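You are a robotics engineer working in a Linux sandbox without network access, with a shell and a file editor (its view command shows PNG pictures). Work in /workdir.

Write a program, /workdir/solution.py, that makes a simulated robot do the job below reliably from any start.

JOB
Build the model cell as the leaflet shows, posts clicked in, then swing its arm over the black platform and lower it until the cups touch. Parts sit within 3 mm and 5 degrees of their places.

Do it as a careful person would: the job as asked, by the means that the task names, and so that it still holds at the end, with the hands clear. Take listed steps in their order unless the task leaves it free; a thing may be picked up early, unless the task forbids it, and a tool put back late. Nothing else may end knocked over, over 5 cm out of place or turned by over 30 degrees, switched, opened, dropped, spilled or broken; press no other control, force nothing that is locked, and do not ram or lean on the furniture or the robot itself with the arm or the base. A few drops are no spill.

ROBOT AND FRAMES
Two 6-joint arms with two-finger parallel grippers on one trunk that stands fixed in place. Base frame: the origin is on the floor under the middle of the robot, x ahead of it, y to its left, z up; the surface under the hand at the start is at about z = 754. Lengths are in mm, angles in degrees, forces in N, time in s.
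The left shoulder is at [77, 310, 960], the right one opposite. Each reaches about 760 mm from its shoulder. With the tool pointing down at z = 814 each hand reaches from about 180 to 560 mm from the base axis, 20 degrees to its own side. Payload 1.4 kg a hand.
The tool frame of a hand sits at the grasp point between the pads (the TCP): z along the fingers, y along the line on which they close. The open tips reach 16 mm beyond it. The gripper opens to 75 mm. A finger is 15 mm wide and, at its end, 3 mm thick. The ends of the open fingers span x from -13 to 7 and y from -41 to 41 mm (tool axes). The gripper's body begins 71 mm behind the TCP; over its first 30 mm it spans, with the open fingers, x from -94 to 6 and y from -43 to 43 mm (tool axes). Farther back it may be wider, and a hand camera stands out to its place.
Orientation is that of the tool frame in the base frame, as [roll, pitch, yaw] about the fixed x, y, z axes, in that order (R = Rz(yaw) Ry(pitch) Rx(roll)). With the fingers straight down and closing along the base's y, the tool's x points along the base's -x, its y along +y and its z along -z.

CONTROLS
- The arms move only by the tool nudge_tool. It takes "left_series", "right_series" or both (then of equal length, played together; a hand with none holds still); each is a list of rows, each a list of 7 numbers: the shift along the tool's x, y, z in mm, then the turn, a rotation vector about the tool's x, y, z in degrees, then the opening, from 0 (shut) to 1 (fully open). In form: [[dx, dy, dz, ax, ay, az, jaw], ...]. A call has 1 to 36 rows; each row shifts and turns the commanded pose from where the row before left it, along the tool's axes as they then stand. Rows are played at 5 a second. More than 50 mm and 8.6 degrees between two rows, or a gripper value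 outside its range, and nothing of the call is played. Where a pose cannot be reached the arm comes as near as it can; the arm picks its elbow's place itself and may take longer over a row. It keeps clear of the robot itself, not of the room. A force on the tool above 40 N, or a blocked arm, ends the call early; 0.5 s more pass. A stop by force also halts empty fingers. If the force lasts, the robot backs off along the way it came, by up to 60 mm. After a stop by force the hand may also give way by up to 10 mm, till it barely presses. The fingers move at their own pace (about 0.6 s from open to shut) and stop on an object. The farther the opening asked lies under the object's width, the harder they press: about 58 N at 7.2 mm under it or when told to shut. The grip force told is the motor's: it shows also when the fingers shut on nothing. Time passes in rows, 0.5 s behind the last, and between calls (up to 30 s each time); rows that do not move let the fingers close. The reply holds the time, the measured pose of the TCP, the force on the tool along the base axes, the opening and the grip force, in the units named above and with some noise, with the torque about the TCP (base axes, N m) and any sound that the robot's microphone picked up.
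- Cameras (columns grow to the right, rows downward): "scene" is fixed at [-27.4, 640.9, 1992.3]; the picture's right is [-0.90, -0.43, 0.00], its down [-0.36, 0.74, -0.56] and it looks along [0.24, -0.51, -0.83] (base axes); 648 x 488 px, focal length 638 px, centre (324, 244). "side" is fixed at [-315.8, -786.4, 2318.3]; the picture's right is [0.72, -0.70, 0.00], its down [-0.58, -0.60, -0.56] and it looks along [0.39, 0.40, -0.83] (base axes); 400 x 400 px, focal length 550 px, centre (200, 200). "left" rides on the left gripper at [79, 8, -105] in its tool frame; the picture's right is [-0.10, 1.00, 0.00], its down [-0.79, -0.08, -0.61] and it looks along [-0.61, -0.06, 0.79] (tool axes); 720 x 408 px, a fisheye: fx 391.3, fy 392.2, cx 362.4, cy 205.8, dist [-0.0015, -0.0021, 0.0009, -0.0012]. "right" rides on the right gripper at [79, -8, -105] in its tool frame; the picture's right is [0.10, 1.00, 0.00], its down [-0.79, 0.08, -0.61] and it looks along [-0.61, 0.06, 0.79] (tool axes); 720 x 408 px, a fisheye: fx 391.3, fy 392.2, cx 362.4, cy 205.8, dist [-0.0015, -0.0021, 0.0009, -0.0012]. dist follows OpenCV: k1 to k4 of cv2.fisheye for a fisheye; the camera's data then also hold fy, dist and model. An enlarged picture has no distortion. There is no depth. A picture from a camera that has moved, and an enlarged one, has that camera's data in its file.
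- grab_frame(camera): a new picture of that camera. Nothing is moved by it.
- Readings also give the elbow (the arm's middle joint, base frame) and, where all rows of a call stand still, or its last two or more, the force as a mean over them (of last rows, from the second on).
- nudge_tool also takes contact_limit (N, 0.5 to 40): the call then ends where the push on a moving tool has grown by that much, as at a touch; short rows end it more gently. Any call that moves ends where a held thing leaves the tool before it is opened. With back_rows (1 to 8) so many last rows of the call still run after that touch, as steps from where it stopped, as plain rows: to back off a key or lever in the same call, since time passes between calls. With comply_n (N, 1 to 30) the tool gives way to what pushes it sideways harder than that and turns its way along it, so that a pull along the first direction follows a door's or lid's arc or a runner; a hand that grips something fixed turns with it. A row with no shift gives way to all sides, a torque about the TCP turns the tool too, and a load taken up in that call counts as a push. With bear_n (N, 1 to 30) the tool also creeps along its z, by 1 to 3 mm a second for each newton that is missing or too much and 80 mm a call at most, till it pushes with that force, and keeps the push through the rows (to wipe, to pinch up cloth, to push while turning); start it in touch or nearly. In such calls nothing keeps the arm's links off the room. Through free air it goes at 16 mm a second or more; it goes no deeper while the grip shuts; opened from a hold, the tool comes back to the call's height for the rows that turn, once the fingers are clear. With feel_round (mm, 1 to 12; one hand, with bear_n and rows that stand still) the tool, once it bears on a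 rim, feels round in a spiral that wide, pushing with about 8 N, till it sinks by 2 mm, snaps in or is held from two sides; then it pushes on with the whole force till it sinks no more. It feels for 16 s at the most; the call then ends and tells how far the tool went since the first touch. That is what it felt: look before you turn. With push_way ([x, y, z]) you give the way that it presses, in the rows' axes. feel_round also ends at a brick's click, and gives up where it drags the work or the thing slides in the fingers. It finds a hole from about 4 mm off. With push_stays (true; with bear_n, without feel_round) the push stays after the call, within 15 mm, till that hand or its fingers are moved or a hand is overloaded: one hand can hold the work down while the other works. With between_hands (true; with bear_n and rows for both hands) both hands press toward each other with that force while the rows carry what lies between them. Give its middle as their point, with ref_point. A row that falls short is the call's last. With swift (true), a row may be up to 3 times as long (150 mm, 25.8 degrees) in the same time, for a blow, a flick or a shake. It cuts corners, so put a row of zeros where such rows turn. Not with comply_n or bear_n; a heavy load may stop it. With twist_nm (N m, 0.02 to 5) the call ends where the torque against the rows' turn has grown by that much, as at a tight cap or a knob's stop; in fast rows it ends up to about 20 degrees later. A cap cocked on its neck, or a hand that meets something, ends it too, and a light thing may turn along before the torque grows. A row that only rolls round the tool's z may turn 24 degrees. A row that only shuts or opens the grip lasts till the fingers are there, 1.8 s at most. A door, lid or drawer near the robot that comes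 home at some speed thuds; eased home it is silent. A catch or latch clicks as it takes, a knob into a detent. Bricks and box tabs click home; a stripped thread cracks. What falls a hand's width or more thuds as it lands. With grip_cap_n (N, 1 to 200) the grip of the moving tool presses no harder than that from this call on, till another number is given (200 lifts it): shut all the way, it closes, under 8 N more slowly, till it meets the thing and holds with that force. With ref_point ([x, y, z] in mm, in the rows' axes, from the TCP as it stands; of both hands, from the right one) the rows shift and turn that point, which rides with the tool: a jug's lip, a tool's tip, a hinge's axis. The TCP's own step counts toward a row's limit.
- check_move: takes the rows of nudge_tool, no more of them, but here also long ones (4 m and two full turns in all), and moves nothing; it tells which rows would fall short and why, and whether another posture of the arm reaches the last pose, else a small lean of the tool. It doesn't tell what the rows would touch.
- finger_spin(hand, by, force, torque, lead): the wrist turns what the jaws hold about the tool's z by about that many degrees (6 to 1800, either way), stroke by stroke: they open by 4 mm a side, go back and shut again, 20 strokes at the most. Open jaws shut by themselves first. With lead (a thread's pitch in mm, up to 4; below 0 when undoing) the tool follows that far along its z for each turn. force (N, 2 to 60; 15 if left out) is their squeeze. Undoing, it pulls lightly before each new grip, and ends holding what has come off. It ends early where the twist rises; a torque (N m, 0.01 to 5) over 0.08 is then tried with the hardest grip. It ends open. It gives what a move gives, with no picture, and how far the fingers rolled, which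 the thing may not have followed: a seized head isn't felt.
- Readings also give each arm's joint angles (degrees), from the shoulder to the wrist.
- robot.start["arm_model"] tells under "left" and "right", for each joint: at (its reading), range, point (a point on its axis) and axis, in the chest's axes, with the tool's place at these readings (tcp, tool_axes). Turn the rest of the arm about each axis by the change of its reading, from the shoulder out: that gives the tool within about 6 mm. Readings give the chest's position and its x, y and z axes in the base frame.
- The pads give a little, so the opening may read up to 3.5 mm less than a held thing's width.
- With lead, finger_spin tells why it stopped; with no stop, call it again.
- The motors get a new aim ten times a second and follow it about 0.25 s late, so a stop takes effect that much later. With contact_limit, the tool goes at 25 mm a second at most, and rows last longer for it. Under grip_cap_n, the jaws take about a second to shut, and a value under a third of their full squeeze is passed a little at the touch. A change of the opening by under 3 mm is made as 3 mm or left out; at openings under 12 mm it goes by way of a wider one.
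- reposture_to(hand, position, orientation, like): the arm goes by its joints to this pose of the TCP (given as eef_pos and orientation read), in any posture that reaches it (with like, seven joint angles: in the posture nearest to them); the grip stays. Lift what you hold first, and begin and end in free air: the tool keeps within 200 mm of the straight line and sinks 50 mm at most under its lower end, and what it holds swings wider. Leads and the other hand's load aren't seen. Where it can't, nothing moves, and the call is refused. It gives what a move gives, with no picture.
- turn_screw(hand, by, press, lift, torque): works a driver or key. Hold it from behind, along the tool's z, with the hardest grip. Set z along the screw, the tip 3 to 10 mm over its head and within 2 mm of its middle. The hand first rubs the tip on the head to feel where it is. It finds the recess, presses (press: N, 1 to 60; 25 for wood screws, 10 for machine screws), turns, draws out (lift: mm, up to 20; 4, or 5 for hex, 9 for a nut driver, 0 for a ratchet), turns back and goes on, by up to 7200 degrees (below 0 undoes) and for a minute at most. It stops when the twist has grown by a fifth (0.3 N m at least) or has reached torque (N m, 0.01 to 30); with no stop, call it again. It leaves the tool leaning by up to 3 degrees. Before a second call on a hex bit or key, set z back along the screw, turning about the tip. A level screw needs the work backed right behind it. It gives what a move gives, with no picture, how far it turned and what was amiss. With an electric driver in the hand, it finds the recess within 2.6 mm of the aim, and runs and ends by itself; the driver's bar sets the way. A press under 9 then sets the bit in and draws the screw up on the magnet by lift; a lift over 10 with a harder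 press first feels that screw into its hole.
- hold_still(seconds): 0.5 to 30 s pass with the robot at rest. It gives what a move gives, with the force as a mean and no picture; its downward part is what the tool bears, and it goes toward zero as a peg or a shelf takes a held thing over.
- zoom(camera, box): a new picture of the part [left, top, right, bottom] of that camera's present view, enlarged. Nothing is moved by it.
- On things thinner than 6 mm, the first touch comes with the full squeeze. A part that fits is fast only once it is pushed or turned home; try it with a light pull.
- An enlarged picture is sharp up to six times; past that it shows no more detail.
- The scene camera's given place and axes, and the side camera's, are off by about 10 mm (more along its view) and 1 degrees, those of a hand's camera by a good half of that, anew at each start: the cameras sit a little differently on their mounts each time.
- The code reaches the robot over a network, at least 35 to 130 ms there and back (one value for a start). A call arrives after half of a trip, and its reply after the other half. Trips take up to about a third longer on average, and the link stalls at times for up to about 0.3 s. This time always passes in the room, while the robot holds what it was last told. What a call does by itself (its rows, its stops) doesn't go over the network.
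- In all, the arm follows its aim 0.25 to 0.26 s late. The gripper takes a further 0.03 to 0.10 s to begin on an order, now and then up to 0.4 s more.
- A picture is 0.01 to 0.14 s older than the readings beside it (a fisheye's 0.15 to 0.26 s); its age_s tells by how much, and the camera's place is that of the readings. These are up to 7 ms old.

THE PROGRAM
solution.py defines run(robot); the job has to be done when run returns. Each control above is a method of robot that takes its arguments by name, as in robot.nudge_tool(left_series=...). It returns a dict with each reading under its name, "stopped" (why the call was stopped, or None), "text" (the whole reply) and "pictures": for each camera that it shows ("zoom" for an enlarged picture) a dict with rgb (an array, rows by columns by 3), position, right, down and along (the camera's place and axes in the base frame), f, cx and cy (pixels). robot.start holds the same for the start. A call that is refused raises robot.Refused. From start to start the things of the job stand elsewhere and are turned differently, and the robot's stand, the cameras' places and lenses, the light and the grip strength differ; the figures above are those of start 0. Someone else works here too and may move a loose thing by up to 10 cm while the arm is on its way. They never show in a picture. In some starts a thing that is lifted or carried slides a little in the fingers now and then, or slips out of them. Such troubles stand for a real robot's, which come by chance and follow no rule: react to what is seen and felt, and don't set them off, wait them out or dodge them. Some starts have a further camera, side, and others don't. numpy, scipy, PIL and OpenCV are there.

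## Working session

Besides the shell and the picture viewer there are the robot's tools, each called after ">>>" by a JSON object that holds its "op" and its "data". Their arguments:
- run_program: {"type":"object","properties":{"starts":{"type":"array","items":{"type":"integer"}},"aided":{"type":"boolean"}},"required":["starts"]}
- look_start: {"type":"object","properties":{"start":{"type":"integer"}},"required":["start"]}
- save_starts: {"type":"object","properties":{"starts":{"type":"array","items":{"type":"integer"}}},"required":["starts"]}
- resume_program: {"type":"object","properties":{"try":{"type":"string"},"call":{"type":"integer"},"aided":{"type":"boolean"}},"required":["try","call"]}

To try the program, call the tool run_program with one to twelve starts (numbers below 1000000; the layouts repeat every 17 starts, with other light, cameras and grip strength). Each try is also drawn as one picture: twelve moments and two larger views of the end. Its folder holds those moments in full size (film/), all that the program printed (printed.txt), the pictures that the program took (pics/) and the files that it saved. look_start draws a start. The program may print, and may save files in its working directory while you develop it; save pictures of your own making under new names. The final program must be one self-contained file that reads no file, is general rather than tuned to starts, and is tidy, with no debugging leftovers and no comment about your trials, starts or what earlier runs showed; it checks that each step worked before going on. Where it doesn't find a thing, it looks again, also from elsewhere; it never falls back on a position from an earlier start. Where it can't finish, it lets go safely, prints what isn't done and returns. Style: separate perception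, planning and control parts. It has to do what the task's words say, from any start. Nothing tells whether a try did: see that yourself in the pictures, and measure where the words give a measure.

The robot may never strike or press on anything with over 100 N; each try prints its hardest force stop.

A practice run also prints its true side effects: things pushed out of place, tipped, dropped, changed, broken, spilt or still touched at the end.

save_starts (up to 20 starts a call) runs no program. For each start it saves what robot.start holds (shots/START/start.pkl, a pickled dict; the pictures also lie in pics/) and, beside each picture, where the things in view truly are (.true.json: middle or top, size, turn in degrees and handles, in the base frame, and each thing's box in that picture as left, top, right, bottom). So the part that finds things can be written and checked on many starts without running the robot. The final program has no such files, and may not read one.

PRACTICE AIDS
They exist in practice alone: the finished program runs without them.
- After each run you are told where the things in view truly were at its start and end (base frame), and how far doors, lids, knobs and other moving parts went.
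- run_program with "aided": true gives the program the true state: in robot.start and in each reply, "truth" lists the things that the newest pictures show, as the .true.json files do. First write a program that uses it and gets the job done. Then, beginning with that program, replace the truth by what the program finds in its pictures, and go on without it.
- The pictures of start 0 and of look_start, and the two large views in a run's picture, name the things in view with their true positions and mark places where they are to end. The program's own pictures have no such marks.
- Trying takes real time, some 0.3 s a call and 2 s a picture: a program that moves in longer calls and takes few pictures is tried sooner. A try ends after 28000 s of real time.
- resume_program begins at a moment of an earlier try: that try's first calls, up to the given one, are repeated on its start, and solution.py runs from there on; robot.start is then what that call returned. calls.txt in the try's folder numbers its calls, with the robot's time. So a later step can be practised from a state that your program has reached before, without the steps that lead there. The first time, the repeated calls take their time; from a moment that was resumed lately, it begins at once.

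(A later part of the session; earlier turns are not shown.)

```bash
cd /workdir && wc -l src/* && cat src/a_geometry.py src/b_parts.py
```

```text
  166 src/a_geometry.py
   96 src/b_parts.py
  292 src/c_vision.py
  222 src/d_finding.py
  118 src/e_kinematics.py
  129 src/f_planning.py
  131 src/g_control.py
  298 src/h_job.py
   65 src/z_dev.py
 1517 total
"""Builds the model cell: cheeses on the disc, posts round them, platform in its corners, arm swung and lowered.

Lengths are in mm. Places are given in the cell's frame: its origin lies on the red plate under the
turret's axis, z points up, and the disc lies towards -x and +y. The arms' readings are some degrees
off, so every picture of the plate also calibrates the arm that carries the camera.
"""
from collections import namedtuple
from dataclasses import dataclass
from functools import cached_property
from itertools import product

import cv2
import numpy as np
from scipy.sparse.csgraph import dijkstra
from scipy.spatial.transform import Rotation


class Trouble(Exception):
    """A step that cannot be completed."""


# ---------------------------------------------------------------------------------------------
# Geometry
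# ---------------------------------------------------------------------------------------------

UP = np.array([0.0, 0.0, 1.0])
DEG = np.pi / 180


def vec(*values):
    return np.array(values, float)


def norm(v):
    return float(np.linalg.norm(v))


def unit(v):
    return v / np.maximum(np.linalg.norm(v, axis=-1, keepdims=True), 1e-12)


def level(heading):
    """The horizontal unit vector at a heading in degrees."""
    return vec(np.cos(heading * DEG), np.sin(heading * DEG), 0)


def heading_of(v):
    return float(np.arctan2(v[1], v[0]) / DEG)


def wrap(angle, period=360.0):
    return (angle + period / 2) % period - period / 2


def ramp(x, zero, one):
    return np.clip((x - zero) / (one - zero), 0, 1)


def turn(rotation_vector):
    return cv2.Rodrigues(np.asarray(rotation_vector, float))[0]


def turn_vector(rotation):
    return Rotation.from_matrix(rotation).as_rotvec()


def frame(position=(0, 0, 0), rotation=None):
    pose = np.eye(4)
    pose[:3, 3] = position
    if rotation is not None:
        pose[:3, :3] = rotation
    return pose


def upright(position, heading=0.0):
    return frame(position, turn(UP * heading * DEG))


def inverse(pose):
    return frame(-pose[:3, :3].T @ pose[:3, 3], pose[:3, :3].T)


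def carry(pose, points):
    return np.asarray(points, float) @ pose[:3, :3].T + pose[:3, 3]


def nudged(pose, step):
    """The pose turned about its own origin by step[:3] and shifted by step[3:], in the outer axes."""
    return frame(pose[:3, 3] + step[3:], turn(step[:3]) @ pose[:3, :3])


def shifted(pose, shift):
    return frame(pose[:3, 3] + shift, pose[:3, :3])


def step_between(start, end):
    """The step with which nudged() takes start to end."""
    return np.r_[turn_vector(end[:3, :3] @ start[:3, :3].T), end[:3, 3] - start[:3, 3]]


def poses_between(start, end, shift, angle):
    """Poses on the straight way, at most shift mm and angle degrees apart, without the start."""
    step = step_between(start, end)
    count = int(np.ceil(max(norm(step[3:]) / shift, norm(step[:3]) / (angle * DEG), 1e-9)))
    return [nudged(start, step * k / count) for k in range(1, count + 1)]


def hand_pose(point, heading, lean):
    """A tool pose: fingers down, camera looking along the heading, fingertips leaning forward."""
    return frame(point, turn(UP * heading * DEG) @ turn([0, -lean * DEG, 0]) @ np.diag([-1.0, 1.0, -1.0]))


def spread(*sigmas):
    """The information matrix of independent values with these standard deviations."""
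    return np.diag(1 / np.array(sigmas, float) ** 2)


# A box with these half sizes, grown all round by the radius.
Solid = namedtuple("Solid", "pose half radius")


def rod(start, end, radius):
    along = unit(end - start)
    across = np.linalg.svd(along[None])[2][1]
    axes = np.stack([across, np.cross(along, across), along], 1)
    return Solid(frame((start + end) / 2, axes), vec(0, 0, norm(end - start) / 2), radius)


def block(xs, ys, zs, radius=0.0):
    """A box with these bounds, its edges rounded by the radius."""
    low, high = np.array([xs, ys, zs], float).T
    return Solid(frame((low + high) / 2), (high - low) / 2 - radius, radius)


def placed_at(pose, solids):
    return [solid._replace(pose=pose @ solid.pose) for solid in solids]


class Obstacles:
    """Some solids, for asking what they are near to and what they hide."""

    def __init__(self, solids):
        inverses = np.array([inverse(solid.pose) for solid in solids])
        self.rotations, self.shifts = inverses[:, :3, :3].reshape(-1, 3).T, inverses[:, :3, 3]
        self.halves = np.array([solid.half for solid in solids])
        self.radii = np.array([solid.radius for solid in solids])

    def local(self, points):
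        return (points @ self.rotations).reshape(len(points), len(self.radii), 3) + self.shifts

    def gap(self, spheres):
        """The least distance to any of these spheres, given as rows of x, y, z and radius."""
        beyond = np.abs(self.local(spheres[:, :3])) - self.halves
        outside = np.maximum(beyond, 0)
        distances = np.sqrt(np.einsum("ijk,ijk->ij", outside, outside)) + np.minimum(beyond.max(-1), 0)
        return float((distances - self.radii - spheres[:, 3:]).min())

    def hide(self, points, eye):
        """Which of the points cannot be seen from the eye."""
        starts = self.local(points + 1.5 * unit(eye - points))
        ways = self.local(eye[None]) - starts + 1e-9
        bounds = np.sign(ways) * (self.halves + self.radii[:, None])
        enter, leave = ((-bounds - starts) / ways).max(-1), ((bounds - starts) / ways).min(-1)
        return np.any((enter < leave) & (enter < 1) & (leave > 0), 1)


# ---------------------------------------------------------------------------------------------
# The kit's and the hand's dimensions
# ---------------------------------------------------------------------------------------------

TABLE_Z = -14.0
PLATE = (-154.8, 65.0, -194.8, 184.8)
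FOOT_HALF, FOOT_Z = 44.9, 4.0
DISC, DISC_RADIUS = vec(-75, 120, 0), 26.0
HOLE_HEADINGS, HOLE_CIRCLE, HOLE_RADIUS = (0, 120, 240), 33.2, 4.3
HOLES = [DISC + HOLE_CIRCLE * level(heading) for heading in HOLE_HEADINGS]
NEST_HEADING = -127.9
NEST = 150 * level(NEST_HEADING)

CHEESE_HEIGHT, CHEESE_RADIUS, CHEESE_FACE_RADIUS = 30.0, 25.5, 22.8
POST_RADIUS, POST_HEIGHT, POST_CAP = 6.0, 117.0, 20.0
PEG_RADIUS, PEG_LENGTH = 4.0, 10.0
PLATFORM_SIZE = vec(96, 54, 18)
LEAFLET_HALF, LEAFLET_SLOPE = 210.0, (vec(0, 0, TABLE_Z), vec(134, 0, 251))

# The model arm, in its own plane (outward, sideways, up) with the arm raised by RAISED degrees.
RAISED, SWUNG = 35.0, 70.0
SHOULDER, ELBOW, WRIST, CUPS = vec(14, 0, 64), vec(4, 0, 194), vec(121, 0, 150), vec(152, 0, 104)

JAW_SPAN = 75.0
FINGER_REACH = 16.0
# One finger as its camera sees it, in the tool's axes with y counted from its pad: tip, outer and inner edge.
FINGER_TIP = [vec(5.3, 0, 15.4), vec(6.7, 1.2, 13.5)]
FINGER_OUTER = [vec(5.9, 3.2, 13.9), vec(6.2, 7.5, -12.1), vec(8.6, 22.7, -55.3)]
FINGER_INNER = [FINGER_TIP[0], vec(-5.5, 0.1, 15.7), vec(-18.9, 0.2, 1), vec(-46, 1.8, -30.4), vec(-62.1, 3.8, -43)]


def ring(radius, height, count=72):
    angles = np.linspace(0, 2 * np.pi, count, endpoint=False)
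    return np.c_[radius * np.cos(angles), radius * np.sin(angles), np.full(count, height)]


def box_corners(xs, ys, zs):
    return np.array(list(product(xs, ys, zs)), float)


CHEESE_BODY = np.vstack([
    ring(CHEESE_RADIUS - (CHEESE_RADIUS - CHEESE_FACE_RADIUS) * s * s, s * CHEESE_HEIGHT / 2)
    for s in np.linspace(-1, 1, 9)])
POST_BODIES = [np.vstack([ring(radius, z, 36) for z in zs]) for radius, zs in (
    (POST_RADIUS, (POST_HEIGHT - POST_CAP, POST_HEIGHT)), (POST_RADIUS, (0, POST_HEIGHT - POST_CAP)),
    (PEG_RADIUS, (-PEG_LENGTH, 0)))]
PLATFORM_BODIES = [box_corners((-48, 48), (-27, 27), (3.5, 9))] + [
    box_corners((x - 8, x + 8), (-27, 27), (-9, 3.5)) for x in (-40, 0, 40)]


def model_arm_frames(swing, raised):
    """Poses of the model's turret and of its arm, for angles counted from their end places."""
    turret = upright((0, 0, 0), NEST_HEADING + swing)
    hinge = frame(SHOULDER, turn([0, (RAISED - raised) * DEG, 0])) @ frame(-SHOULDER)
    return turret, turret @ hinge


def model_arm_solids(swing, raised):
    turret, arm = model_arm_frames(swing, raised)
    side = vec(0, 1, 0)
    forearm = unit(WRIST - ELBOW)
    on_turret = [block((-34, 34), (-34, 34), (0, 45), 15), rod(SHOULDER - 14 * side, SHOULDER + 22 * side, 25),
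                 block((-58, -10), (-28, 28), (40, 98), 5)]
    on_arm = [rod(SHOULDER, ELBOW, 15), rod(ELBOW - 8 * side, ELBOW + 8 * side, 23),
              rod(ELBOW - 28 * forearm, ELBOW + 22 * forearm, 19), rod(WRIST, (WRIST + CUPS) / 2, 9),
              rod(CUPS - 20 * side + vec(-8, 0, 12), CUPS + 20 * side + vec(-8, 0, 12), 20),
              rod(WRIST - 6 * side, WRIST + 6 * side, 16), rod(ELBOW, WRIST, 12)]
    return placed_at(turret, on_turret) + placed_at(arm, on_arm)


def leaflet_solid(pose):
    foot, top = LEAFLET_SLOPE
    slope = unit(top - foot)
    sheet = block((0, norm(top - foot)), (-LEAFLET_HALF, LEAFLET_HALF), (-40, 0))
    return placed_at(pose @ frame(foot, np.stack([slope, vec(0, 1, 0), np.cross(slope, (0, 1, 0))], 1)), [sheet])[0]


GROUND = [block((-1500, 1500), (-1500, 1500), (-300, TABLE_Z)), block(PLATE[:2], PLATE[2:], (-100, 0))]
RACK = block((-20, 20), (-30, 30), (-40, 0))
# The beam and the pole of the robot's stand, from the middle of its chest.
STAND = [block((-130, 168), (-430, 430), (-167, -107)), rod(vec(-60, 0, -110), vec(-60, 0, 800), 45)]


def hand_spheres(width):
    """The hand with its fingers this far apart, as rows of x, y, z and radius in the tool's axes."""
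    finger = [(x, thick / 2, z, thick / 2) for z, thick, xs in (
        (13, 5, (4, -4)), (2, 7, (3, -8, -19)), (-12, 9, (2, -15, -32)), (-25, 14, (0, -20, -45)),
        (-40, 19, (-2, -25, -50, -70)), (-55, 24, (-5, -30, -55, -85)), (-70, 24, (-5, -35))) for x in xs]
    spheres = [(x, sign * (y + width / 2), z, radius) for x, y, z, radius in finger for sign in (1, -1)]
    spheres += [(x, y, -86, 17) for x in (-10, -44, -78) for y in (-28, 0, 28)]
    spheres += [(x, y, -77, 8) for x in (0, -88) for y in (-37, 37)]
    spheres += [(-44, 0, z, 31) for z in (-115, -145, -175, -205)] + [(-82, 0, -108, 17)]
    spheres += [(87, 0, -115, 26), (55, 0, -121, 11), (30, 0, -124, 11), (5, 0, -127, 11)]
    return np.array(spheres, float)
```

```bash
cd /workdir && cat src/c_vision.py src/d_finding.py
```

```text
# ---------------------------------------------------------------------------------------------
# Perception: pictures, colours and the fitting of outlines
# ---------------------------------------------------------------------------------------------

GAMMA = 2.0


class Colours:
    """Soft colour classes of an array of RGB values, judged against the table's colour in the same picture."""

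    def __init__(self, rgb, table):
        self.rgb = rgb
        logs = np.log((rgb + 4) / (table + 4))
        self.warm = logs[..., 0] - logs[..., 1]
        self.golden = logs[..., 1] - logs[..., 2]
        self.light = rgb.max(-1) / table.max()

    @cached_property
    def red(self):
        return ramp(self.warm - 0.5 * np.maximum(self.golden + 0.14, 0), 0.37, 0.57) * ramp(self.light, 0.15, 0.25)

    @cached_property
    def yellow(self):
        return ramp(self.golden, 0.15, 0.25) * ramp(self.warm, 0.7, 0.55) * ramp(self.light, 0.2, 0.3)

    @cached_property
    def black(self):
        return ramp(self.light, 0.75, 0.55) * ramp(self.warm, 0.5, 0.35) * ramp(self.golden, 0.25, 0.15)

    @cached_property
    def white(self):
        return ramp(self.light, 0.6, 0.8) * ramp(abs(self.warm), 0.25, 0.15) * ramp(self.golden, -0.035, -0.065)

    @cached_property
    def bare(self):
        return ramp(self.light, 0.45, 0.6) * ramp(abs(self.warm), 0.25, 0.15) * ramp(abs(self.golden - 0.05), 0.115, 0.085)


def red_inside(inner, outer):
    return inner.red * (1 - outer.red) * (1 - outer.yellow)


def red_top(inner, outer):
    return inner.red * ramp(outer.warm, 0.25, 0.45) * ramp(outer.rgb[..., 0] / (inner.rgb[..., 0] + 1), 0.9, 0.8)


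def dark_on_table(inner, outer):
    return (1 - outer.red) * (1 - outer.yellow) * ramp(inner.rgb[..., 1] / (outer.rgb[..., 1] + 1), 0.8, 0.6)


def dark_on_red(inner, outer):
    return outer.red * ramp(inner.rgb[..., 0] / (outer.rgb[..., 0] + 1), 0.75, 0.6) * (1 - inner.yellow)


def yellow_inside(inner, outer):
    return inner.yellow * (1 - outer.yellow)


def white_inside(inner, outer):
    return (1 - inner.red) * (1 - inner.yellow) * (1 - outer.white) * ramp(inner.rgb[..., 2] / (outer.rgb[..., 2] + 1), 1.1, 1.3)


def black_inside(inner, outer):
    return inner.black * ramp(inner.light / (outer.light + 0.01), 0.8, 0.6)


class View:
    """A picture with its lens and the camera's pose in the cell's frame."""

    def __init__(self, picture):
        self.linear = cv2.GaussianBlur((picture["rgb"].astype(np.float32) / 255) ** GAMMA, (0, 0), 0.6)
        self.rgb = 255 * self.linear ** (1 / GAMMA)
        self.size = vec(*self.rgb.shape[1::-1])
        self.focal = vec(picture["f"], picture.get("fy", picture["f"]))
        self.centre = vec(picture["cx"], picture["cy"])
        self.fisheye = picture["dist"] if picture.get("model") == "fisheye" else None
        u, _, vt = np.linalg.svd(np.stack([picture["right"], picture["down"], picture["along"]], 1))
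        self.told_pose = frame(picture["position"], u @ vt)
        self.pose = self.told_pose
        self.hidden = np.zeros(self.rgb.shape[:2], np.uint8)

    @cached_property
    def table(self):
        """The table's colour."""
        sample = Colours(self.rgb[::4, ::4], np.full(3, 255.0))
        beige = (sample.golden > 0.05) & (sample.golden < 0.32) & (abs(sample.warm) < 0.25) & (sample.light > 0.3)
        return np.median(sample.rgb[beige], 0) if beige.mean() > 0.03 else vec(150, 142, 123)

    @cached_property
    def colours(self):
        return Colours(self.rgb, self.table)

    def pixels(self, points):
        """Where points given in the camera's axes show."""
        if self.fisheye is None:
            scale = 1 / np.maximum(points[..., 2], 1e-3)
        else:
            radius = np.hypot(points[..., 0], points[..., 1]) + 1e-9
            angle = np.minimum(np.arctan2(radius, points[..., 2]), 1.5)
            scale = angle * np.polyval([*self.fisheye[::-1], 1], angle * angle) / radius
        return points[..., :2] * scale[..., None] * self.focal + self.centre

    def project(self, points):
        return self.pixels(carry(inverse(self.pose), points))

    def shows(self, pixels, margin=3):
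        inside = np.all((pixels > margin) & (pixels < self.size - margin), -1)
        column, row = np.moveaxis(np.clip(pixels, 0, self.size - 1).astype(int), -1, 0)
        return inside & (self.hidden[row, column] == 0)

    def sample(self, image, pixels):
        """Values of an image of this view's size at an array of pixels, rows by columns by 2."""
        pixels = (pixels - 0.5).astype(np.float32)
        return cv2.remap(image, pixels[..., 0], pixels[..., 1], cv2.INTER_LINEAR, borderMode=cv2.BORDER_REPLICATE)


# Points on an outline, the outline's direction there, a direction out of the body, and the colours expected.
Edge = namedtuple("Edge", "points along outward cue")
Fit = namedtuple("Fit", "x information share count")


def straight_edge(start, end, outward, cue, spacing):
    count = max(int(norm(end - start) / spacing), 1)
    points = start + (np.arange(count)[:, None] + 0.5) / count * (end - start)
    return Edge(points, np.tile(unit(end - start), (count, 1)), np.tile(outward, (count, 1)), cue)


def round_edge(middle, radius, cue, count):
    outward = ring(1, 0, count)
    return Edge(middle + radius * outward, np.cross(UP, outward), outward, cue)


def part_of(edge, keep):
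    return Edge(edge.points[keep], edge.along[keep], edge.outward[keep], edge.cue)


def silhouette(bodies, cues, eye, spacing):
    """The outline of some convex bodies (arrays of corners), each with its colour cue, as seen from the eye."""
    forward = unit(np.vstack(bodies).mean(0) - eye)
    across = np.linalg.svd(forward[None])[2][1:]

    def flat(points):
        return (1000 * ((points - eye) @ across.T) / ((points - eye) @ forward)[:, None]).astype(np.float32)

    hulls = [body[cv2.convexHull(flat(body), returnPoints=False)[:, 0]] for body in bodies]
    edges = []
    for hull, cue in zip(hulls, cues):
        steps = np.roll(hull, -1, 0) - hull
        ends = np.cumsum(np.linalg.norm(steps, axis=1))
        marks = np.arange(spacing / 2, ends[-1], spacing)
        side = np.searchsorted(ends, marks)
        along = unit(steps[side])
        points = hull[side] + steps[side] - (ends[side] - marks)[:, None] * along
        outward = unit(np.cross(along, points - eye))
        outward *= np.sign(np.sum(outward * (points - hull.mean(0)), 1))[:, None]
        free = np.ones(len(points), bool)
        for other in (flat(h) for h in hulls if h is not hull):
            free &= [cv2.pointPolygonTest(other, tuple(p), False) < 0 for p in flat(points + 0.5 * outward).tolist()]
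        edges.append(part_of(Edge(points, along, outward, cue), free))
    return edges


def match_edge(view, edge, to_camera, reach):
    """Looks up to reach pixels to both sides of an edge's points for the step in colour that it should show.

    Returns the points that were found, their pixels and normals, and how many were looked for.
    """
    local = carry(to_camera, edge.points)
    pixels = view.pixels(local)
    seen = view.shows(pixels, 4) & (local[:, 2] > 20)
    edge, pixels = part_of(edge, seen), pixels[seen]
    if not len(pixels):
        return edge.points, pixels, pixels, 0
    along = unit(view.pixels(carry(to_camera, edge.points + 0.1 * edge.along)) - pixels)
    normal = along[:, ::-1] * (1, -1)
    normal *= np.sign(np.sum(normal * (view.pixels(carry(to_camera, edge.points + 0.1 * edge.outward)) - pixels), 1))[:, None]
    offsets = np.arange(-reach - 3, reach + 3.01, 0.5)
    line = pixels[:, None] + offsets[:, None] * normal[:, None]
    linear = sum(view.sample(view.linear, line + k * along[:, None]) for k in (-1, 0, 1)) / 3
    profile = 255 * linear ** (1 / GAMMA)
    inner, outer = (Colours(part, view.table) for part in (profile[:, 2:-10], profile[:, 10:-2]))
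    jump = np.linalg.norm(linear[:, 8:-4] - linear[:, 4:-8], axis=-1) / (view.table.max() / 255) ** GAMMA
    score = edge.cue(inner, outer) * jump * view.shows(line[:, 6:-6], 2)
    best = np.argmax(score * (1 - 0.6 * (offsets[6:-6] / reach) ** 2), 1)
    rows = np.arange(len(best))
    window = linear[rows[:, None], best[:, None] + np.arange(1, 12)]
    change = unit(window[:, 7] - window[:, 3])
    slope = np.sum(np.diff(window, axis=1) * change[:, None], -1)
    weight = np.maximum(slope - 0.35 * slope[:, 3:7].max(1, keepdims=True), 1e-9)
    offset = offsets[best + 6] + weight @ (np.arange(-4.5, 5) * 0.5) / weight.sum(1)
    found = score[rows, best] > 0.04
    return edge.points[found], (pixels + offset[:, None] * normal)[found], normal[found], len(pixels)


def fit_outline(views, outline, placed, prior, reaches, start=None, noise=1.0):
    """Finds the values x for which a body's outline lies best on the views' edges.

    placed(x, view) is the body's pose in the camera's axes, outline(eye) its edges as seen from
    a point in its own axes, and prior the information with which x is held to zero.
    """
    x = np.zeros(len(prior)) if start is None else np.array(start, float)
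    deltas = np.minimum(1e-3 / np.sqrt(np.diag(prior)), 1e-2)
    for reach in reaches:
        matches, sought = [], 0
        for view in views:
            to_camera = placed(x, view)
            found = [match_edge(view, edge, to_camera, reach) for edge in outline(inverse(to_camera)[:3, 3])]
            matches.append((view, *(np.concatenate([f[k] for f in found]) for k in range(3))))
            sought += sum(f[3] for f in found)

        def misses(values):
            return np.concatenate([np.sum((view.pixels(carry(placed(values, view), points)) - pixels) * normals, 1)
                                   for view, points, pixels, normals in matches])

        miss = misses(x)
        slopes = np.stack([(misses(x + step) - miss) / delta for step, delta in zip(np.diag(deltas), deltas)], 1)
        step = np.zeros_like(x)
        for scale in np.geomspace(reach / 2, max(reach / 8, 0.5), 8):
            weights = 1 / (1 + ((miss + slopes @ step) / scale) ** 2) ** 1.5 / max(noise, scale) ** 2
            information = slopes.T @ (slopes * weights[:, None])
            step = -np.linalg.solve(information + prior, slopes.T @ (weights * miss) + prior @ x)
        x = x + step
    count = int(np.sum(abs(misses(x)) < 1.2))
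    return Fit(x, information, count / max(sought, 1), count)


def rectangle_sides(x0, x1, y0, y1, eye):
    """Each side as start, end, outward direction, and how far outside it the eye is for its height."""
    corners = [vec(x0, y0, 0), vec(x1, y0, 0), vec(x1, y1, 0), vec(x0, y1, 0)]
    for start, end in zip(corners, corners[1:] + corners[:1]):
        along = unit(end - start)
        outward = np.cross(along, UP)
        yield start + 4 * along, end - 4 * along, outward, (eye - start) @ outward / eye[2]


def plate_outline(eye, obstacles):
    """What shows of the plate's edges, the turret's black foot, the disc and the holes."""
    edges = []
    for start, end, outward, slant in rectangle_sides(*PLATE, eye):
        if slant < 0:
            edges.append(straight_edge(start, end, outward, red_inside, 5))
        elif slant > 0.2:
            edges.append(straight_edge(start, end, outward, red_top, 7))
            edges.append(straight_edge(start + TABLE_Z * UP, end + TABLE_Z * UP, outward, dark_on_table, 7))
    for start, end, outward, slant in rectangle_sides(-FOOT_HALF, FOOT_HALF, -FOOT_HALF, FOOT_HALF, eye):
        height = UP * (FOOT_Z if slant < 0 else 0)
        edges.append(straight_edge(start + height, end + height, outward, dark_on_red, 3))
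    edges.append(round_edge(DISC, DISC_RADIUS, dark_on_red, 48))
    edges += [round_edge(hole, HOLE_RADIUS, dark_on_red, 12) for hole in HOLES]
    return [part_of(edge, ~obstacles.hide(edge.points, eye)) for edge in edges]


def finger_outline(width):
    """The edges of both fingers, in the tool's axes."""
    lines = [(FINGER_TIP, UP, 0.6), (FINGER_OUTER, vec(0, 1, 0), 2), (FINGER_INNER, vec(0, -1, 0), 2)]
    edges = []
    for (line, outward, spacing), mirror in product(lines, (vec(1, 1, 1), vec(1, -1, 1))):
        corners = (np.array(line) + vec(0, width / 2, 0)) * mirror
        for start, end in zip(corners, corners[1:]):
            trim = 0.1 * (end - start)
            edges.append(straight_edge(start + trim, end - trim, outward * mirror, black_inside, spacing))
    return edges


def find_mount(view, told_mount):
    """The camera's true pose on the hand, from the open fingers in its picture, or None."""
    edges = finger_outline(JAW_SPAN)
    fits = [fit_outline([view], lambda eye: edges, lambda x, _: inverse(nudged(told_mount, x)),
                        spread(0.007, 0.007, 0.007, 6, 6, 6), (36, 24, 12, 6, 3, 3), np.r_[0, 0, 0, shift])
            for shift in (vec(0, 0, 0), 10 * told_mount[:3, 2], -10 * told_mount[:3, 2], vec(0, 8, 0), vec(0, -8, 0))]
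    best = max(fits, key=lambda fit: fit.count)
    return nudged(told_mount, best.x) if best.share > 0.55 else None


def hide_hand(view, mount, width):
    """Marks the pixels that the hand itself covers."""
    finger = np.array([*FINGER_TIP, *FINGER_OUTER, vec(9, 25, -72), *FINGER_INNER[1:], vec(-95, 4, -50), vec(-95, 25, -72)])
    finger += vec(0, width / 2, 0)
    pad = np.array([*FINGER_TIP, *FINGER_OUTER[:2], *FINGER_INNER[1:3]]) + vec(0, width / 2, 0)
    blade = finger[[3, 4, 5, 7, 8, 9, 10, 11]]
    rail = box_corners((-94, 9), (-62, 62), (-95, -62))
    for body in (pad, blade, pad * (1, -1, 1), blade * (1, -1, 1), rail):
        lines = np.concatenate([np.linspace(a, b, 8) for a, b in product(body, body)])
        local = carry(inverse(mount), lines)
        flat = (local[:, :2] / np.maximum(local[:, 2:], 5)).astype(np.float32)
        hull = local[cv2.convexHull(flat, returnPoints=False)[:, 0]]
        rim = np.concatenate([np.linspace(a, b, 12) for a, b in zip(hull, np.roll(hull, -1, 0))])
        cv2.fillPoly(view.hidden, [np.round(np.clip(view.pixels(rim), -3000, 3000)).astype(np.int32)], 1)
    grow = 2 * int(view.focal[0] / 130) + 1
    view.hidden = cv2.dilate(view.hidden, np.ones((grow, grow), np.uint8))


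# ---------------------------------------------------------------------------------------------
# Perception: finding the things
# ---------------------------------------------------------------------------------------------

class Floor:
    """A grid of places on the table, on which pictures vote for where an upright thing stands."""

    def __init__(self, middle, half_x, half_y, step=4.0):
        self.step = step
        xs, ys = (np.arange(-half, half + 1, step) for half in (half_x, half_y))
        self.places = np.stack(np.meshgrid(xs + middle[0], ys + middle[1], [0.0], indexing="ij"), -1)[:, :, 0]
        self.slices = {}

    def share(self, view, colour, points, heading=0.0):
        """For each place, what share of these level points of a thing there shows in this colour."""
        key = (id(view), colour, points[0, 2])
        if key not in self.slices:
            pixels = view.project(self.places + points[0, 2] * UP)
            self.slices[key] = view.sample(getattr(view.colours, colour).astype(np.float32), pixels) * view.shows(pixels)
        cells = np.round(carry(upright((0, 0, 0), heading), points)[:, :2] / self.step).astype(int)
        reach = np.abs(cells).max()
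        kernel = np.zeros((2 * reach + 1, 2 * reach + 1), np.float32)
        np.add.at(kernel, tuple((cells + reach).T), 1 / len(cells))
        return cv2.filter2D(self.slices[key], -1, kernel, borderType=cv2.BORDER_CONSTANT)

    def best(self, votes, least, apart=50, headings=(0,), count=1):
        """The poses with the most votes, best first; votes(heading) gives them for each place."""
        scores = np.stack([votes(heading) for heading in headings])
        poses = []
        while len(poses) < count and scores.max() > least:
            k, row, column = np.unravel_index(scores.argmax(), scores.shape)
            poses.append(upright(self.places[row, column], headings[k]))
            scores[:, np.linalg.norm(self.places - self.places[row, column], axis=-1) < apart] = -np.inf
        return poses


def patch(xs, ys, height, spacing=4.0):
    """Level points that fill a rectangle."""
    return box_corners(*(np.arange(low, high + 0.1, spacing) for low, high in (xs, ys)), [height])


def border(xs, ys, height):
    """Level points round a rectangle."""
    points = patch(xs, ys, height)
    return points[np.any((points == points.min(0)) | (points == points.max(0)), 1, where=[True, True, False])]


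def spot_plate(views, floor, headings):
    """Roughly where the red plate lies, with its black foot and disc."""
    x0, x1, y0, y1 = PLATE
    red = border((x0 + 12, x1 - 12), (y0 + 12, y1 - 12), 0)
    around = border((x0 - 24, x1 + 24), (y0 - 24, y1 + 24), 0)
    marks = np.vstack([DISC + ring(14, 0, 24), patch((-32, 32), (-32, 32), 0, 16)])

    def votes(heading):
        return sum(floor.share(view, "red", red, heading)
                   * (floor.share(view, "bare", around, heading) + 0.5 - 0.5 * floor.share(view, "red", marks, heading))
                   for view in views)

    return floor.best(votes, 0.1, headings=headings)


def spot_cheeses(views, floor, count):
    """Places where a cheese may lie."""
    height = TABLE_Z + CHEESE_HEIGHT / 2
    inside, around = np.vstack([ring(r, height, r) for r in (8, 16, 22)]), ring(44, height)
    votes = sum(floor.share(view, "yellow", inside) * (floor.share(view, "bare", around) + 0.2)
                - 0.7 * floor.share(view, "bare", inside) for view in views)
    return [shifted(pose, height * UP) for pose in floor.best(lambda _: votes, 0.3, 45, count=count)]


def spot_platforms(views, floor, count):
    """Poses in which the platform may lie."""
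    top = TABLE_Z + PLATFORM_SIZE[2]
    inside, around = patch((-44, 44), (-24, 24), top), border((-60, 60), (-40, 40), top - 5)

    def votes(heading):
        return sum((floor.share(view, "black", inside, heading) * floor.share(view, "bare", around, heading)) ** 2
                   - 0.5 * floor.share(view, "bare", inside, heading) for view in views)

    return [shifted(pose, (top - PLATFORM_SIZE[2] / 2) * UP)
            for pose in floor.best(votes, 0.25, 70, np.arange(0, 180, 10), count)]


def spot_posts(views, floor, count):
    """Places of upright posts: black rods under white caps."""
    def votes_of(view):
        heights = np.arange(15, POST_HEIGHT - POST_CAP, 15)
        rod = np.mean([floor.share(view, "black", ring(2, z, 8)) - floor.share(view, "black", ring(16, z, 16))
                       for z in heights], 0)
        cap = floor.share(view, "white", ring(2, POST_HEIGHT - POST_CAP / 2, 8))
        return np.maximum(rod, 0) * (0.3 + cap)

    votes = sum(cv2.dilate(votes_of(view), np.ones((3, 3))) + votes_of(view) for view in views)
    return floor.best(lambda _: votes, 0.5, 25, count=count)


def spot_leaflet(views, floor):
    """The middle of the leaflet's lower edge, with x pointing the way that it leans."""
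    half = LEAFLET_HALF
    face = [patch((x, x), (-half + 10, half - 10), z) for x, _, z in np.linspace(*LEAFLET_SLOPE, 30)[[1, 10, 19, 28]]]
    ends = [box_corners([row[0, 0]], (-half - 12, half + 12), [row[0, 2]]) for row in face]
    before = patch((-20, -8), (-half, half), TABLE_Z)

    def votes(heading):
        return sum(np.mean([floor.share(view, "white", row, heading) - floor.share(view, "bare", row, heading)
                            - 0.3 * floor.share(view, "white", end, heading) for row, end in zip(face, ends)], 0)
                   + 0.5 * (floor.share(view, "bare", before, heading) - floor.share(view, "white", before, heading))
                   for view in views)

    return floor.best(votes, 0.3, headings=np.arange(-40, 41, 4))


@dataclass(eq=False)
class Kind:
    """A kind of part: how it is found, what room it takes and how it is gripped."""
    name: str
    count: int
    spot: callable
    bodies: list
    cues: list
    solid: Solid
    spheres: np.ndarray
    period: float  # it looks the same after a turn by this angle
    width: float
    opening: float
    hold: float  # the height of the pads' middle in its own axes
    depth: float  # how far the fingertips reach below that
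    lift: float


CHEESE = Kind("cheese", 3, spot_cheeses, [CHEESE_BODY], [yellow_inside], block((-25, 25), (-25, 25), (-15, 15), 9),
              np.c_[ring(11, 0, 6), np.full(6, 15)], 15, 2 * CHEESE_RADIUS, JAW_SPAN, 0, 12, 50)
POST = Kind("post", 3, spot_posts, POST_BODIES, [white_inside, black_inside, black_inside],
            block((-6, 6), (-6, 6), (-PEG_LENGTH, POST_HEIGHT), 5), np.array([(0, 0, z, 6) for z in range(-4, 100, 10)]),
            15, 2 * POST_RADIUS, 32, POST_HEIGHT - 10, 12, 40)
PLATFORM = Kind("platform", 1, spot_platforms, PLATFORM_BODIES, [black_inside] * 4, block((-48, 48), (-27, 27), (-9, 9)),
                np.c_[box_corners((-41, -14, 14, 41), (-20, 0, 20), [0]), np.full(12, 9)], 180, 54, JAW_SPAN, 3, 9, 50)


@dataclass(eq=False)
class Thing:
    kind: Kind
    pose: np.ndarray
    built: bool = False

    @property
    def place(self):
        return self.pose[:3, 3]


def locate_camera(view, expected, covariance, obstacles):
    """Sets the view's pose by the plate and returns the fit, or None where too little of the plate is found."""
    blur = view.focal[0] * np.sqrt(covariance[:3, :3].trace() + covariance[3:, 3:].trace() / expected[2, 3] ** 2)
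    view.pose = expected
    starts = [np.zeros(6)]
    if blur > 12:
        starts += [step_between(expected, inverse(plate) @ expected)
                   for plate in spot_plate([view], Floor((0, 0), 330, 380), np.arange(-12, 13, 3))]
    reaches = [reach for reach in (30, 20, 12) if reach < 2 * blur] + [8, 5, 3, 3]
    fits = [fit_outline([view], lambda eye: plate_outline(eye, obstacles), lambda x, _: inverse(nudged(expected, x)),
                        np.linalg.inv(2 * covariance), reaches, start) for start in starts]
    fit = max(fits, key=lambda fit: fit.count)
    if fit.count < (100 if blur > 12 else 20) or fit.share < 0.4:
        return None
    view.pose = nudged(expected, fit.x)
    return fit


def measure(views, kind, guess, prior, obstacles, starts=(np.zeros(6),), noise=1.0):
    """Fits a part's outline near a guess of its pose; returns the pose and the fit."""
    def outline(eye):
        edges = silhouette(kind.bodies, kind.cues, eye, 1.5)
        return [part_of(edge, ~obstacles.hide(carry(guess, edge.points), carry(guess, eye))) for edge in edges]

    pixels = max(view.focal[0] / norm(view.pose[:3, 3] - guess[:3, 3]) for view in views)
    widest = np.clip(2.5 * pixels * np.sqrt(np.linalg.inv(prior)[3:, 3:].diagonal().max()), 6, 40)
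    reaches = [*np.geomspace(widest, 4, 4).round(), 3]
    fits = [fit_outline(views, outline, lambda x, view: inverse(view.pose) @ nudged(guess, x), prior, reaches, start, noise)
            for start in starts]
    fit = max(fits, key=lambda fit: fit.count)
    return nudged(guess, fit.x), fit


class Bench:
    """What is known of the things on the table."""

    def __init__(self):
        self.things = []
        self.fixtures = []
        self.mistaken = []
        self.swing, self.raised = SWUNG, RAISED

    def solids(self, but=None):
        parts = [placed_at(thing.pose, [thing.kind.solid])[0] for thing in self.things if thing is not but]
        return parts + self.fixtures + model_arm_solids(self.swing, self.raised)

    def loose(self, kind):
        return [thing for thing in self.things if thing.kind is kind and not thing.built]

    def take_stock(self, views):
        """Forgets loose parts where the views show bare table, and adds those that they show instead."""
        def gone(thing):
            points = carry(thing.pose, thing.kind.spheres[:, :3])
            return any(np.mean(view.sample(view.colours.bare, pixels[None]) * view.shows(pixels)) > 0.8
                       for view, pixels in ((view, view.project(points)) for view in views))

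        self.things = [thing for thing in self.things if thing.built or not gone(thing)]
        for view, thing in product(views, self.things):
            if thing.built:
                rim = view.project(carry(thing.pose, np.vstack(thing.kind.bodies)))
                cv2.fillConvexPoly(view.hidden, cv2.convexHull(np.clip(rim, -3000, 3000).astype(np.int32)), 1)
        floor = Floor((0, 0), 380, 680)
        for kind in (CHEESE, POST, PLATFORM):
            known = [thing for thing in self.things if thing.kind is kind]
            for pose in kind.spot(views, floor, kind.count + 3) if len(known) < kind.count else ():
                taken = known + [thing for thing in self.mistaken if thing.kind is kind]
                if len(known) < kind.count and all(norm((pose[:3, 3] - thing.place)[:2]) > 35 for thing in taken):
                    known.append(Thing(kind, pose))
                    self.things.append(known[-1])
```

```bash
cd /workdir && cat src/e_kinematics.py src/f_planning.py src/g_control.py
```

```text
# ---------------------------------------------------------------------------------------------
# The arms: kinematics, and their calibration from pictures of the plate
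# ---------------------------------------------------------------------------------------------

Posture = namedtuple("Posture", "tool axes points")


class Chain:
    """An arm's six joints in the robot's base frame, with angles in radians."""

    def __init__(self, model, chest):
        joints = [k for k, (low, high) in enumerate(model["range"]) if high > low]
        self.home = np.array(model["at"])[joints] * DEG
        self.limits = np.array(model["range"])[joints].T * DEG
        self.axes = unit(np.array(model["axis"], float)[joints])
        self.points = np.array(model["point"])[joints] + chest
        u, _, vt = np.linalg.svd(np.array(model["tool_axes"]).T)
        self.tool = frame(np.array(model["tcp"]) + chest, u @ vt)

    def posture(self, angles):
        rotation, shift, axes, points = np.eye(3), np.zeros(3), [], []
        for axis, point, angle in zip(self.axes, self.points, angles - self.home):
            axes.append(rotation @ axis)
            points.append(rotation @ point + shift)
            rotation = rotation @ turn(axis * angle)
            shift = points[-1] - rotation @ point
        return Posture(frame(shift, rotation) @ self.tool, np.array(axes), np.array(points))

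    def solve(self, tool, near):
        """The angles, found from a posture near them, that give this tool pose, or None."""
        angles = np.array(near, float)
        scale = vec(200, 200, 200, 1, 1, 1)
        for _ in range(25):
            posture = self.posture(angles)
            miss = step_between(posture.tool, tool) * scale
            if norm(miss) < 0.01:
                return angles
            slopes = joint_slopes(posture.axes, posture.points, posture.tool[:3, 3]) * scale[:, None]
            step = np.linalg.solve(slopes.T @ slopes + 4 * np.eye(6), slopes.T @ miss)
            angles = np.clip(angles + step * min(1, 0.5 / norm(step)), self.limits[0] - 0.2, self.limits[1] + 0.2)
        return None


def joint_slopes(axes, points, origin):
    """How a frame at the origin turns and shifts for each joint's turn, 6 by 6."""
    return np.vstack([axes.T, np.cross(axes, origin - points).T])


class Calibration:
    """Tells where the tool truly is in the cell's frame, from the angles that the motors read.

    Its values are the pose of the arm's foot, each joint's zero, the sag of three joints under the
    arm's weight, and a last correction of the tool.
    """

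    SIGMAS = np.r_[[0.8 * DEG] * 3, [15] * 3, [2.5 * DEG] * 6, [0.3 * DEG] * 3, [0.3 * DEG] * 3, [0.7] * 3]
    PLAY = np.diag(np.r_[[0.12 * DEG] * 3, [0.6] * 3] ** 2)

    def __init__(self, chain, base, mount):
        self.chain, self.first_base, self.mount = chain, base, mount
        self.values = np.zeros(len(self.SIGMAS))
        self.covariance = np.diag(self.SIGMAS ** 2)
        self.sightings = []

    @property
    def base(self):
        foot = frame(self.chain.points[0])
        return nudged(self.first_base @ foot, self.values[:6]) @ inverse(foot)

    def loads(self, angles):
        """The torques of the arm's weight on the shoulder, the elbow and the wrist, in N m."""
        tool, axes, points = self.chain.posture(angles)
        middles = np.array([points[1:3].mean(0), points[2:4].mean(0), carry(tool, (-40, 0, -140))])
        moments = np.cross(middles[None] - points[1:4, None], -UP) * vec(0.012, 0.010, 0.015)[:, None]
        return np.sum(axes[1:4] * np.sum(moments * np.triu(np.ones((3, 3)))[..., None], 1), 1)

    def bend(self, angles):
        return self.values[6:12] + np.r_[0, self.values[12:15] * self.loads(angles), 0, 0]

    def posture(self, angles):
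        """The true posture in the cell's frame."""
        tool, axes, points = self.chain.posture(angles + self.bend(angles))
        base = self.base
        return Posture(base @ tool @ nudged(np.eye(4), self.values[15:]), axes @ base[:3, :3].T, carry(base, points))

    def solve(self, tool, near):
        """The angles that the motors read when the tool truly has this pose, or None."""
        true = self.chain.solve(inverse(self.base) @ tool @ inverse(nudged(np.eye(4), self.values[15:])), near)
        return None if true is None else true - self.bend(true - self.bend(true))

    def camera(self, angles):
        """The camera's pose, and its slopes with respect to the values."""
        tool, axes, points = self.posture(angles)
        pose = tool @ self.mount
        joints = joint_slopes(axes, points, pose[:3, 3])
        foot, hand = (np.hstack([joint_slopes(rotation.T, origin, pose[:3, 3]), np.vstack([np.zeros((3, 3)), rotation])])
                      for rotation, origin in ((np.eye(3), points[0]), (tool[:3, :3], tool[:3, 3])))
        return pose, np.hstack([foot, joints, joints[:, 1:4] * self.loads(angles), hand])

    def expected_camera(self, angles):
        """The camera's pose and its covariance."""
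        pose, slopes = self.camera(angles)
        return pose, slopes @ self.covariance @ slopes.T + self.PLAY

    def learn(self, angles, camera, information):
        """Takes in a camera pose that was seen; it replaces an earlier one from much the same posture."""
        weight = np.linalg.solve(np.eye(6) + information @ self.PLAY, information)
        self.sightings = [s for s in self.sightings if np.abs(s[0] - angles).max() > 3 * DEG] + [(angles, camera, weight)]
        for _ in range(3 if len(self.sightings) < 4 else 1):
            normal, pull = np.diag(self.SIGMAS ** -2), -self.values / self.SIGMAS ** 2
            for at, seen, weight in self.sightings:
                pose, slopes = self.camera(at)
                normal += slopes.T @ weight @ slopes
                pull += slopes.T @ weight @ step_between(pose, seen)
            self.covariance = np.linalg.inv(normal)
            self.values = self.values + self.covariance @ pull


# ---------------------------------------------------------------------------------------------
# Planning: hand poses, and free ways between them
# ---------------------------------------------------------------------------------------------

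TRAVEL_MARGIN = 28.0
JOINT_MARGIN = 3 * DEG
MARKS = np.array([(0, 0, 60), (90, 0, -110), (-44, 0, -230)], float)


def grip_on(kind, lean):
    """The tool's pose in the axes of a part that it holds with this lean."""
    depth = kind.depth - 5.5 * abs(np.sin(lean * DEG))
    tip = vec(-depth * np.tan((24 - lean) * DEG), 0, kind.hold - depth)
    return hand_pose(tip, 0, lean) @ frame((0, 0, -FINGER_TIP[0][2]))


def backed_off(tool, distance):
    """The tool drawn back between straight up and its own axis, so that its camera sees where it was."""
    return shifted(tool, distance * unit(UP - tool[:3, 2]))


def looking_at(point, heading, lean, distance):
    """A tool pose whose camera sees the point above the fingertips."""
    return hand_pose(point, heading, lean) @ frame(-distance * vec(-0.45, 0, 0.89) - vec(79, 0, -105))


def link_spheres(posture):
    """The wrist's motors, the forearm and the elbow."""
    _, _, elbow, wrist, motor, _ = posture.points
    ahead = unit(wrist - elbow)
    above = np.cross(ahead, posture.axes[2])
    spheres = [(*motor + 15 * unit(motor - posture.points[5] + posture.tool[:3, 2] * 35), 45), (*wrist, 42), (*elbow, 60)]
    return np.array(spheres + [(*elbow + k * (wrist - elbow) + 55 * (1 - k) * above, 42) for k in (0.25, 0.5, 0.75)])


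def arm_solids(posture):
    """A whole arm, as an obstacle for the other."""
    tool, _, points = posture
    return [rod(points[0], points[2], 55), rod(points[2], points[3], 65), rod(points[4], carry(tool, (-40, 0, -40)), 70),
            rod(carry(tool, (0, 0, -120)), carry(tool, (87, 0, -115)), 26)]


class Planner:
    """Judges postures of one arm among fixed solids, with its fingers so far apart and these spheres in its hand."""

    def __init__(self, calibration, solids, width, load=()):
        self.calibration = calibration
        self.things, self.ground = Obstacles(solids), Obstacles(GROUND)
        self.spheres = np.vstack([hand_spheres(width), np.reshape(load, (-1, 4))])
        self.limits = calibration.chain.limits + [[JOINT_MARGIN], [-JOINT_MARGIN]]

    def reach(self, tool, near=None):
        """The joint angles for a tool pose, or None."""
        if near is None:
            chain = self.calibration.chain
            bearing = heading_of(carry(inverse(self.calibration.base), tool[:3, 3]) - chain.points[0])
            near = vec(bearing * chain.axes[0, 2], 35, 80, 55, 90, 0) * DEG
        angles = self.calibration.solve(tool, near)
        return angles if angles is not None and np.all((angles > self.limits[0]) & (angles < self.limits[1])) else None

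    def clearance(self, angles, working=False):
        """The least gap between the arm and anything else; at work, fingertips and load may come near the ground."""
        posture = self.calibration.posture(angles)
        hand = np.c_[carry(posture.tool, self.spheres[:, :3]), self.spheres[:, 3]]
        upper_arm = Obstacles([rod(posture.points[0] - 60 * UP, posture.points[2], 48)])
        return min(self.things.gap(np.vstack([hand, link_spheres(posture)])), upper_arm.gap(hand),
                   self.ground.gap(hand[self.spheres[:, 2] < -30] if working else hand))

    def room(self, tools):
        """The least clearance at work in a row of tool poses, or None if one is out of reach."""
        angles, gaps = None, []
        for tool in tools:
            angles = self.reach(tool, angles)
            if angles is None:
                return None
            gaps.append(self.clearance(angles, working=True))
        return min(gaps)

    def marks(self, angles):
        return carry(self.calibration.posture(angles).tool, MARKS)

    def route(self, start, goal):
        """Postures that lead from start to goal; near these two the way may be as tight as they are."""
        ends = [(self.marks(angles), self.clearance(angles)) for angles in (start, goal)]

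        def spare(angles):
            marks = self.marks(angles)
            allowed = [gap - 2 + 0.2 * np.linalg.norm(marks - at, axis=1).max() for at, gap in ends]
            return self.clearance(angles) - min(TRAVEL_MARGIN, *allowed)

        def free(a, b):
            length = 1.3 * np.linalg.norm(self.marks(a) - self.marks(b), axis=1).max() + 1
            done = 0
            while done < length:
                gap = spare(a + (b - a) * done / length)
                if gap < 0:
                    return False
                done += max(gap, 8)
            return True

        nodes, verdicts, random = [start, goal], {}, np.random.default_rng(0)
        for scatter in (0.3, 0.5, 0.8, 1.0, 1.0, 1.3, 1.3):
            marks = np.array([self.marks(angles) for angles in nodes])
            lengths = np.linalg.norm(marks[:, None] - marks, axis=-1).mean(-1) + 40
            while True:
                for (a, b), passable in verdicts.items():
                    if not passable:
                        lengths[a, b] = lengths[b, a] = 0
                distances, before = dijkstra(lengths, indices=1, return_predecessors=True)
                if np.isinf(distances[0]) or len(verdicts) > 12 * len(nodes):
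                    break
                way = [0]
                while way[-1] != 1:
                    way.append(before[way[-1]])
                for a, b in zip(way, way[1:]):
                    if (a, b) not in verdicts:
                        verdicts[a, b] = free(nodes[a], nodes[b])
                    if not verdicts[a, b]:
                        break
                else:
                    return [nodes[k] for k in way]
            for share in np.clip(random.uniform(-0.3, 1.3, 90), 0, 1):
                noise = scatter * random.normal(0, vec(16, 16, 20, 18, 12, 20) * DEG)
                angles = np.clip(start + share * (goal - start) + noise, *self.limits)
                if spare(angles) > 4:
                    nodes.append(angles)
        raise Trouble("no free way for the hand")


# ---------------------------------------------------------------------------------------------
# Control: one arm with its gripper and camera
# ---------------------------------------------------------------------------------------------

MOST_LEAD = 4.0


class Halted(Trouble):
    """A move that the robot stopped early."""


class Arm:
    """An arm with soft joints: it comes to rest some millimetres from its aim, which corrections make up for."""

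    def __init__(self, robot, side, base, view):
        self.robot, self.side = robot, side
        self.chest = frame(robot.start["chest position"])
        self.chain = Chain(robot.start["arm_model"][side], self.chest[:3, 3])
        self.told_mount = inverse(self.chain.tool) @ view.told_pose
        mount = find_mount(view, self.told_mount)
        self.calibration = Calibration(self.chain, base, self.told_mount if mount is None else mount)
        self.angles, self.aim = self.chain.home, self.chain.tool
        self.opening = self.width = robot.start[side + "_grip_width"]
        self.load = None  # a Thing, with its pose in the tool's axes
        self.reply = robot.start

    @property
    def posture(self):
        return self.calibration.posture(self.angles)

    @property
    def tool(self):
        return self.posture.tool

    @property
    def reading(self):
        return self.chain.posture(self.angles).tool

    @property
    def foot(self):
        return self.posture.points[0]

    @property
    def force(self):
        return self.calibration.base[:3, :3] @ self.reply[self.side + "_force"]

    def read(self, pose):
        angles = self.chain.solve(pose, self.angles)
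        if angles is None:
            angles = np.delete(self.reply[self.side + "_joint angles"], 2) * DEG
        self.angles = angles

    def play(self, aims, rest=2, **options):
        """Commands these poses, one a row; returns whether they were all played."""
        aims = [self.aim, *aims]
        steps = [inverse(a) @ b for a, b in zip(aims, aims[1:])] + [np.eye(4)] * rest
        rows = [[*step[:3, 3].tolist(), *(turn_vector(step[:3, :3]) / DEG).tolist(), self.opening / JAW_SPAN] for step in steps]
        self.aim = aims[-1]
        for first in range(0, len(rows), 36):
            self.reply = self.robot.nudge_tool(**{self.side + "_series": rows[first:first + 36]}, **options)
            turned = Rotation.from_euler("xyz", self.reply[self.side + "_orientation"], degrees=True)
            self.read(frame(self.reply[self.side + "_eef_pos"], turned.as_matrix()))
            self.width = self.reply[self.side + "_grip_width"]
            if self.reply["stopped"] or "out of reach" in self.reply["text"]:
                self.aim = self.reading
                return False
        return True

    def go(self, aims, rest=2):
        if not self.play(aims, rest):
            raise Halted(f"the {self.side} arm did not get through its move")

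    def follow(self, route):
        """Travels through a list of postures."""
        aims = [self.aim]
        for a, b in zip(route, route[1:]):
            count = len(poses_between(aims[-1], self.chain.posture(b).tool, 30, 6.5))
            for angles in np.linspace(a, b, count + 1)[1:]:
                aims += poses_between(aims[-1], self.chain.posture(angles).tool, 45, 8)
            aims.append(aims[-1])
        self.go(aims[1:], rest=1)

    def aim_for(self, tool):
        """What the readings are when the tool truly has this pose."""
        angles = self.calibration.solve(tool, self.angles)
        if angles is None:
            raise Trouble("a pose is out of reach")
        return self.chain.posture(angles).tool

    def move(self, *tools, step=15):
        """Goes on straight lines through true tool poses."""
        aims = [self.aim]
        for tool in tools:
            aims += poses_between(aims[-1], self.aim_for(tool), step, 4)
        self.go(aims[1:])

    def correct(self, tool):
        """Shifts the command by what the arm falls short of a near pose, but never far beyond that pose."""
        wanted = self.aim_for(tool)
        lead = self.aim[:3, 3] - self.reading[:3, 3]
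        aim = shifted(wanted, lead * min(1, MOST_LEAD / (norm(lead) + 1e-9)))
        self.go(poses_between(self.aim, aim, max(norm(step_between(self.aim, aim)[3:]) / 2.9, 0.5), 4))

    def settle(self, tool, tolerance, rounds=4):
        """Corrects until the tool is within the tolerance (in x, y and z) of a pose; returns whether it is."""
        for left in range(rounds, -1, -1):
            if norm((self.tool[:3, 3] - tool[:3, 3]) / tolerance) < 1:
                return True
            if left:
                self.correct(tool)
        return False

    def set_fingers(self, opening):
        self.opening = float(np.clip(opening, 0, JAW_SPAN))
        self.play([], rest=1)

    def look(self, solids):
        """A picture from the hand's camera, placed by the plate where that shows."""
        return self.place_view(View(self.robot.grab_frame(camera=self.side)["pictures"][self.side]), solids)

    def place_view(self, view, solids):
        self.read(view.told_pose @ inverse(self.told_mount))
        hide_hand(view, self.calibration.mount, self.width)
        if self.load:
            solids = solids + placed_at(self.tool @ self.load.pose, [self.load.kind.solid])
        fit = locate_camera(view, *self.calibration.expected_camera(self.angles), Obstacles(solids))
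        if fit:
            self.calibration.learn(self.angles, view.pose, fit.information)
        return view
```

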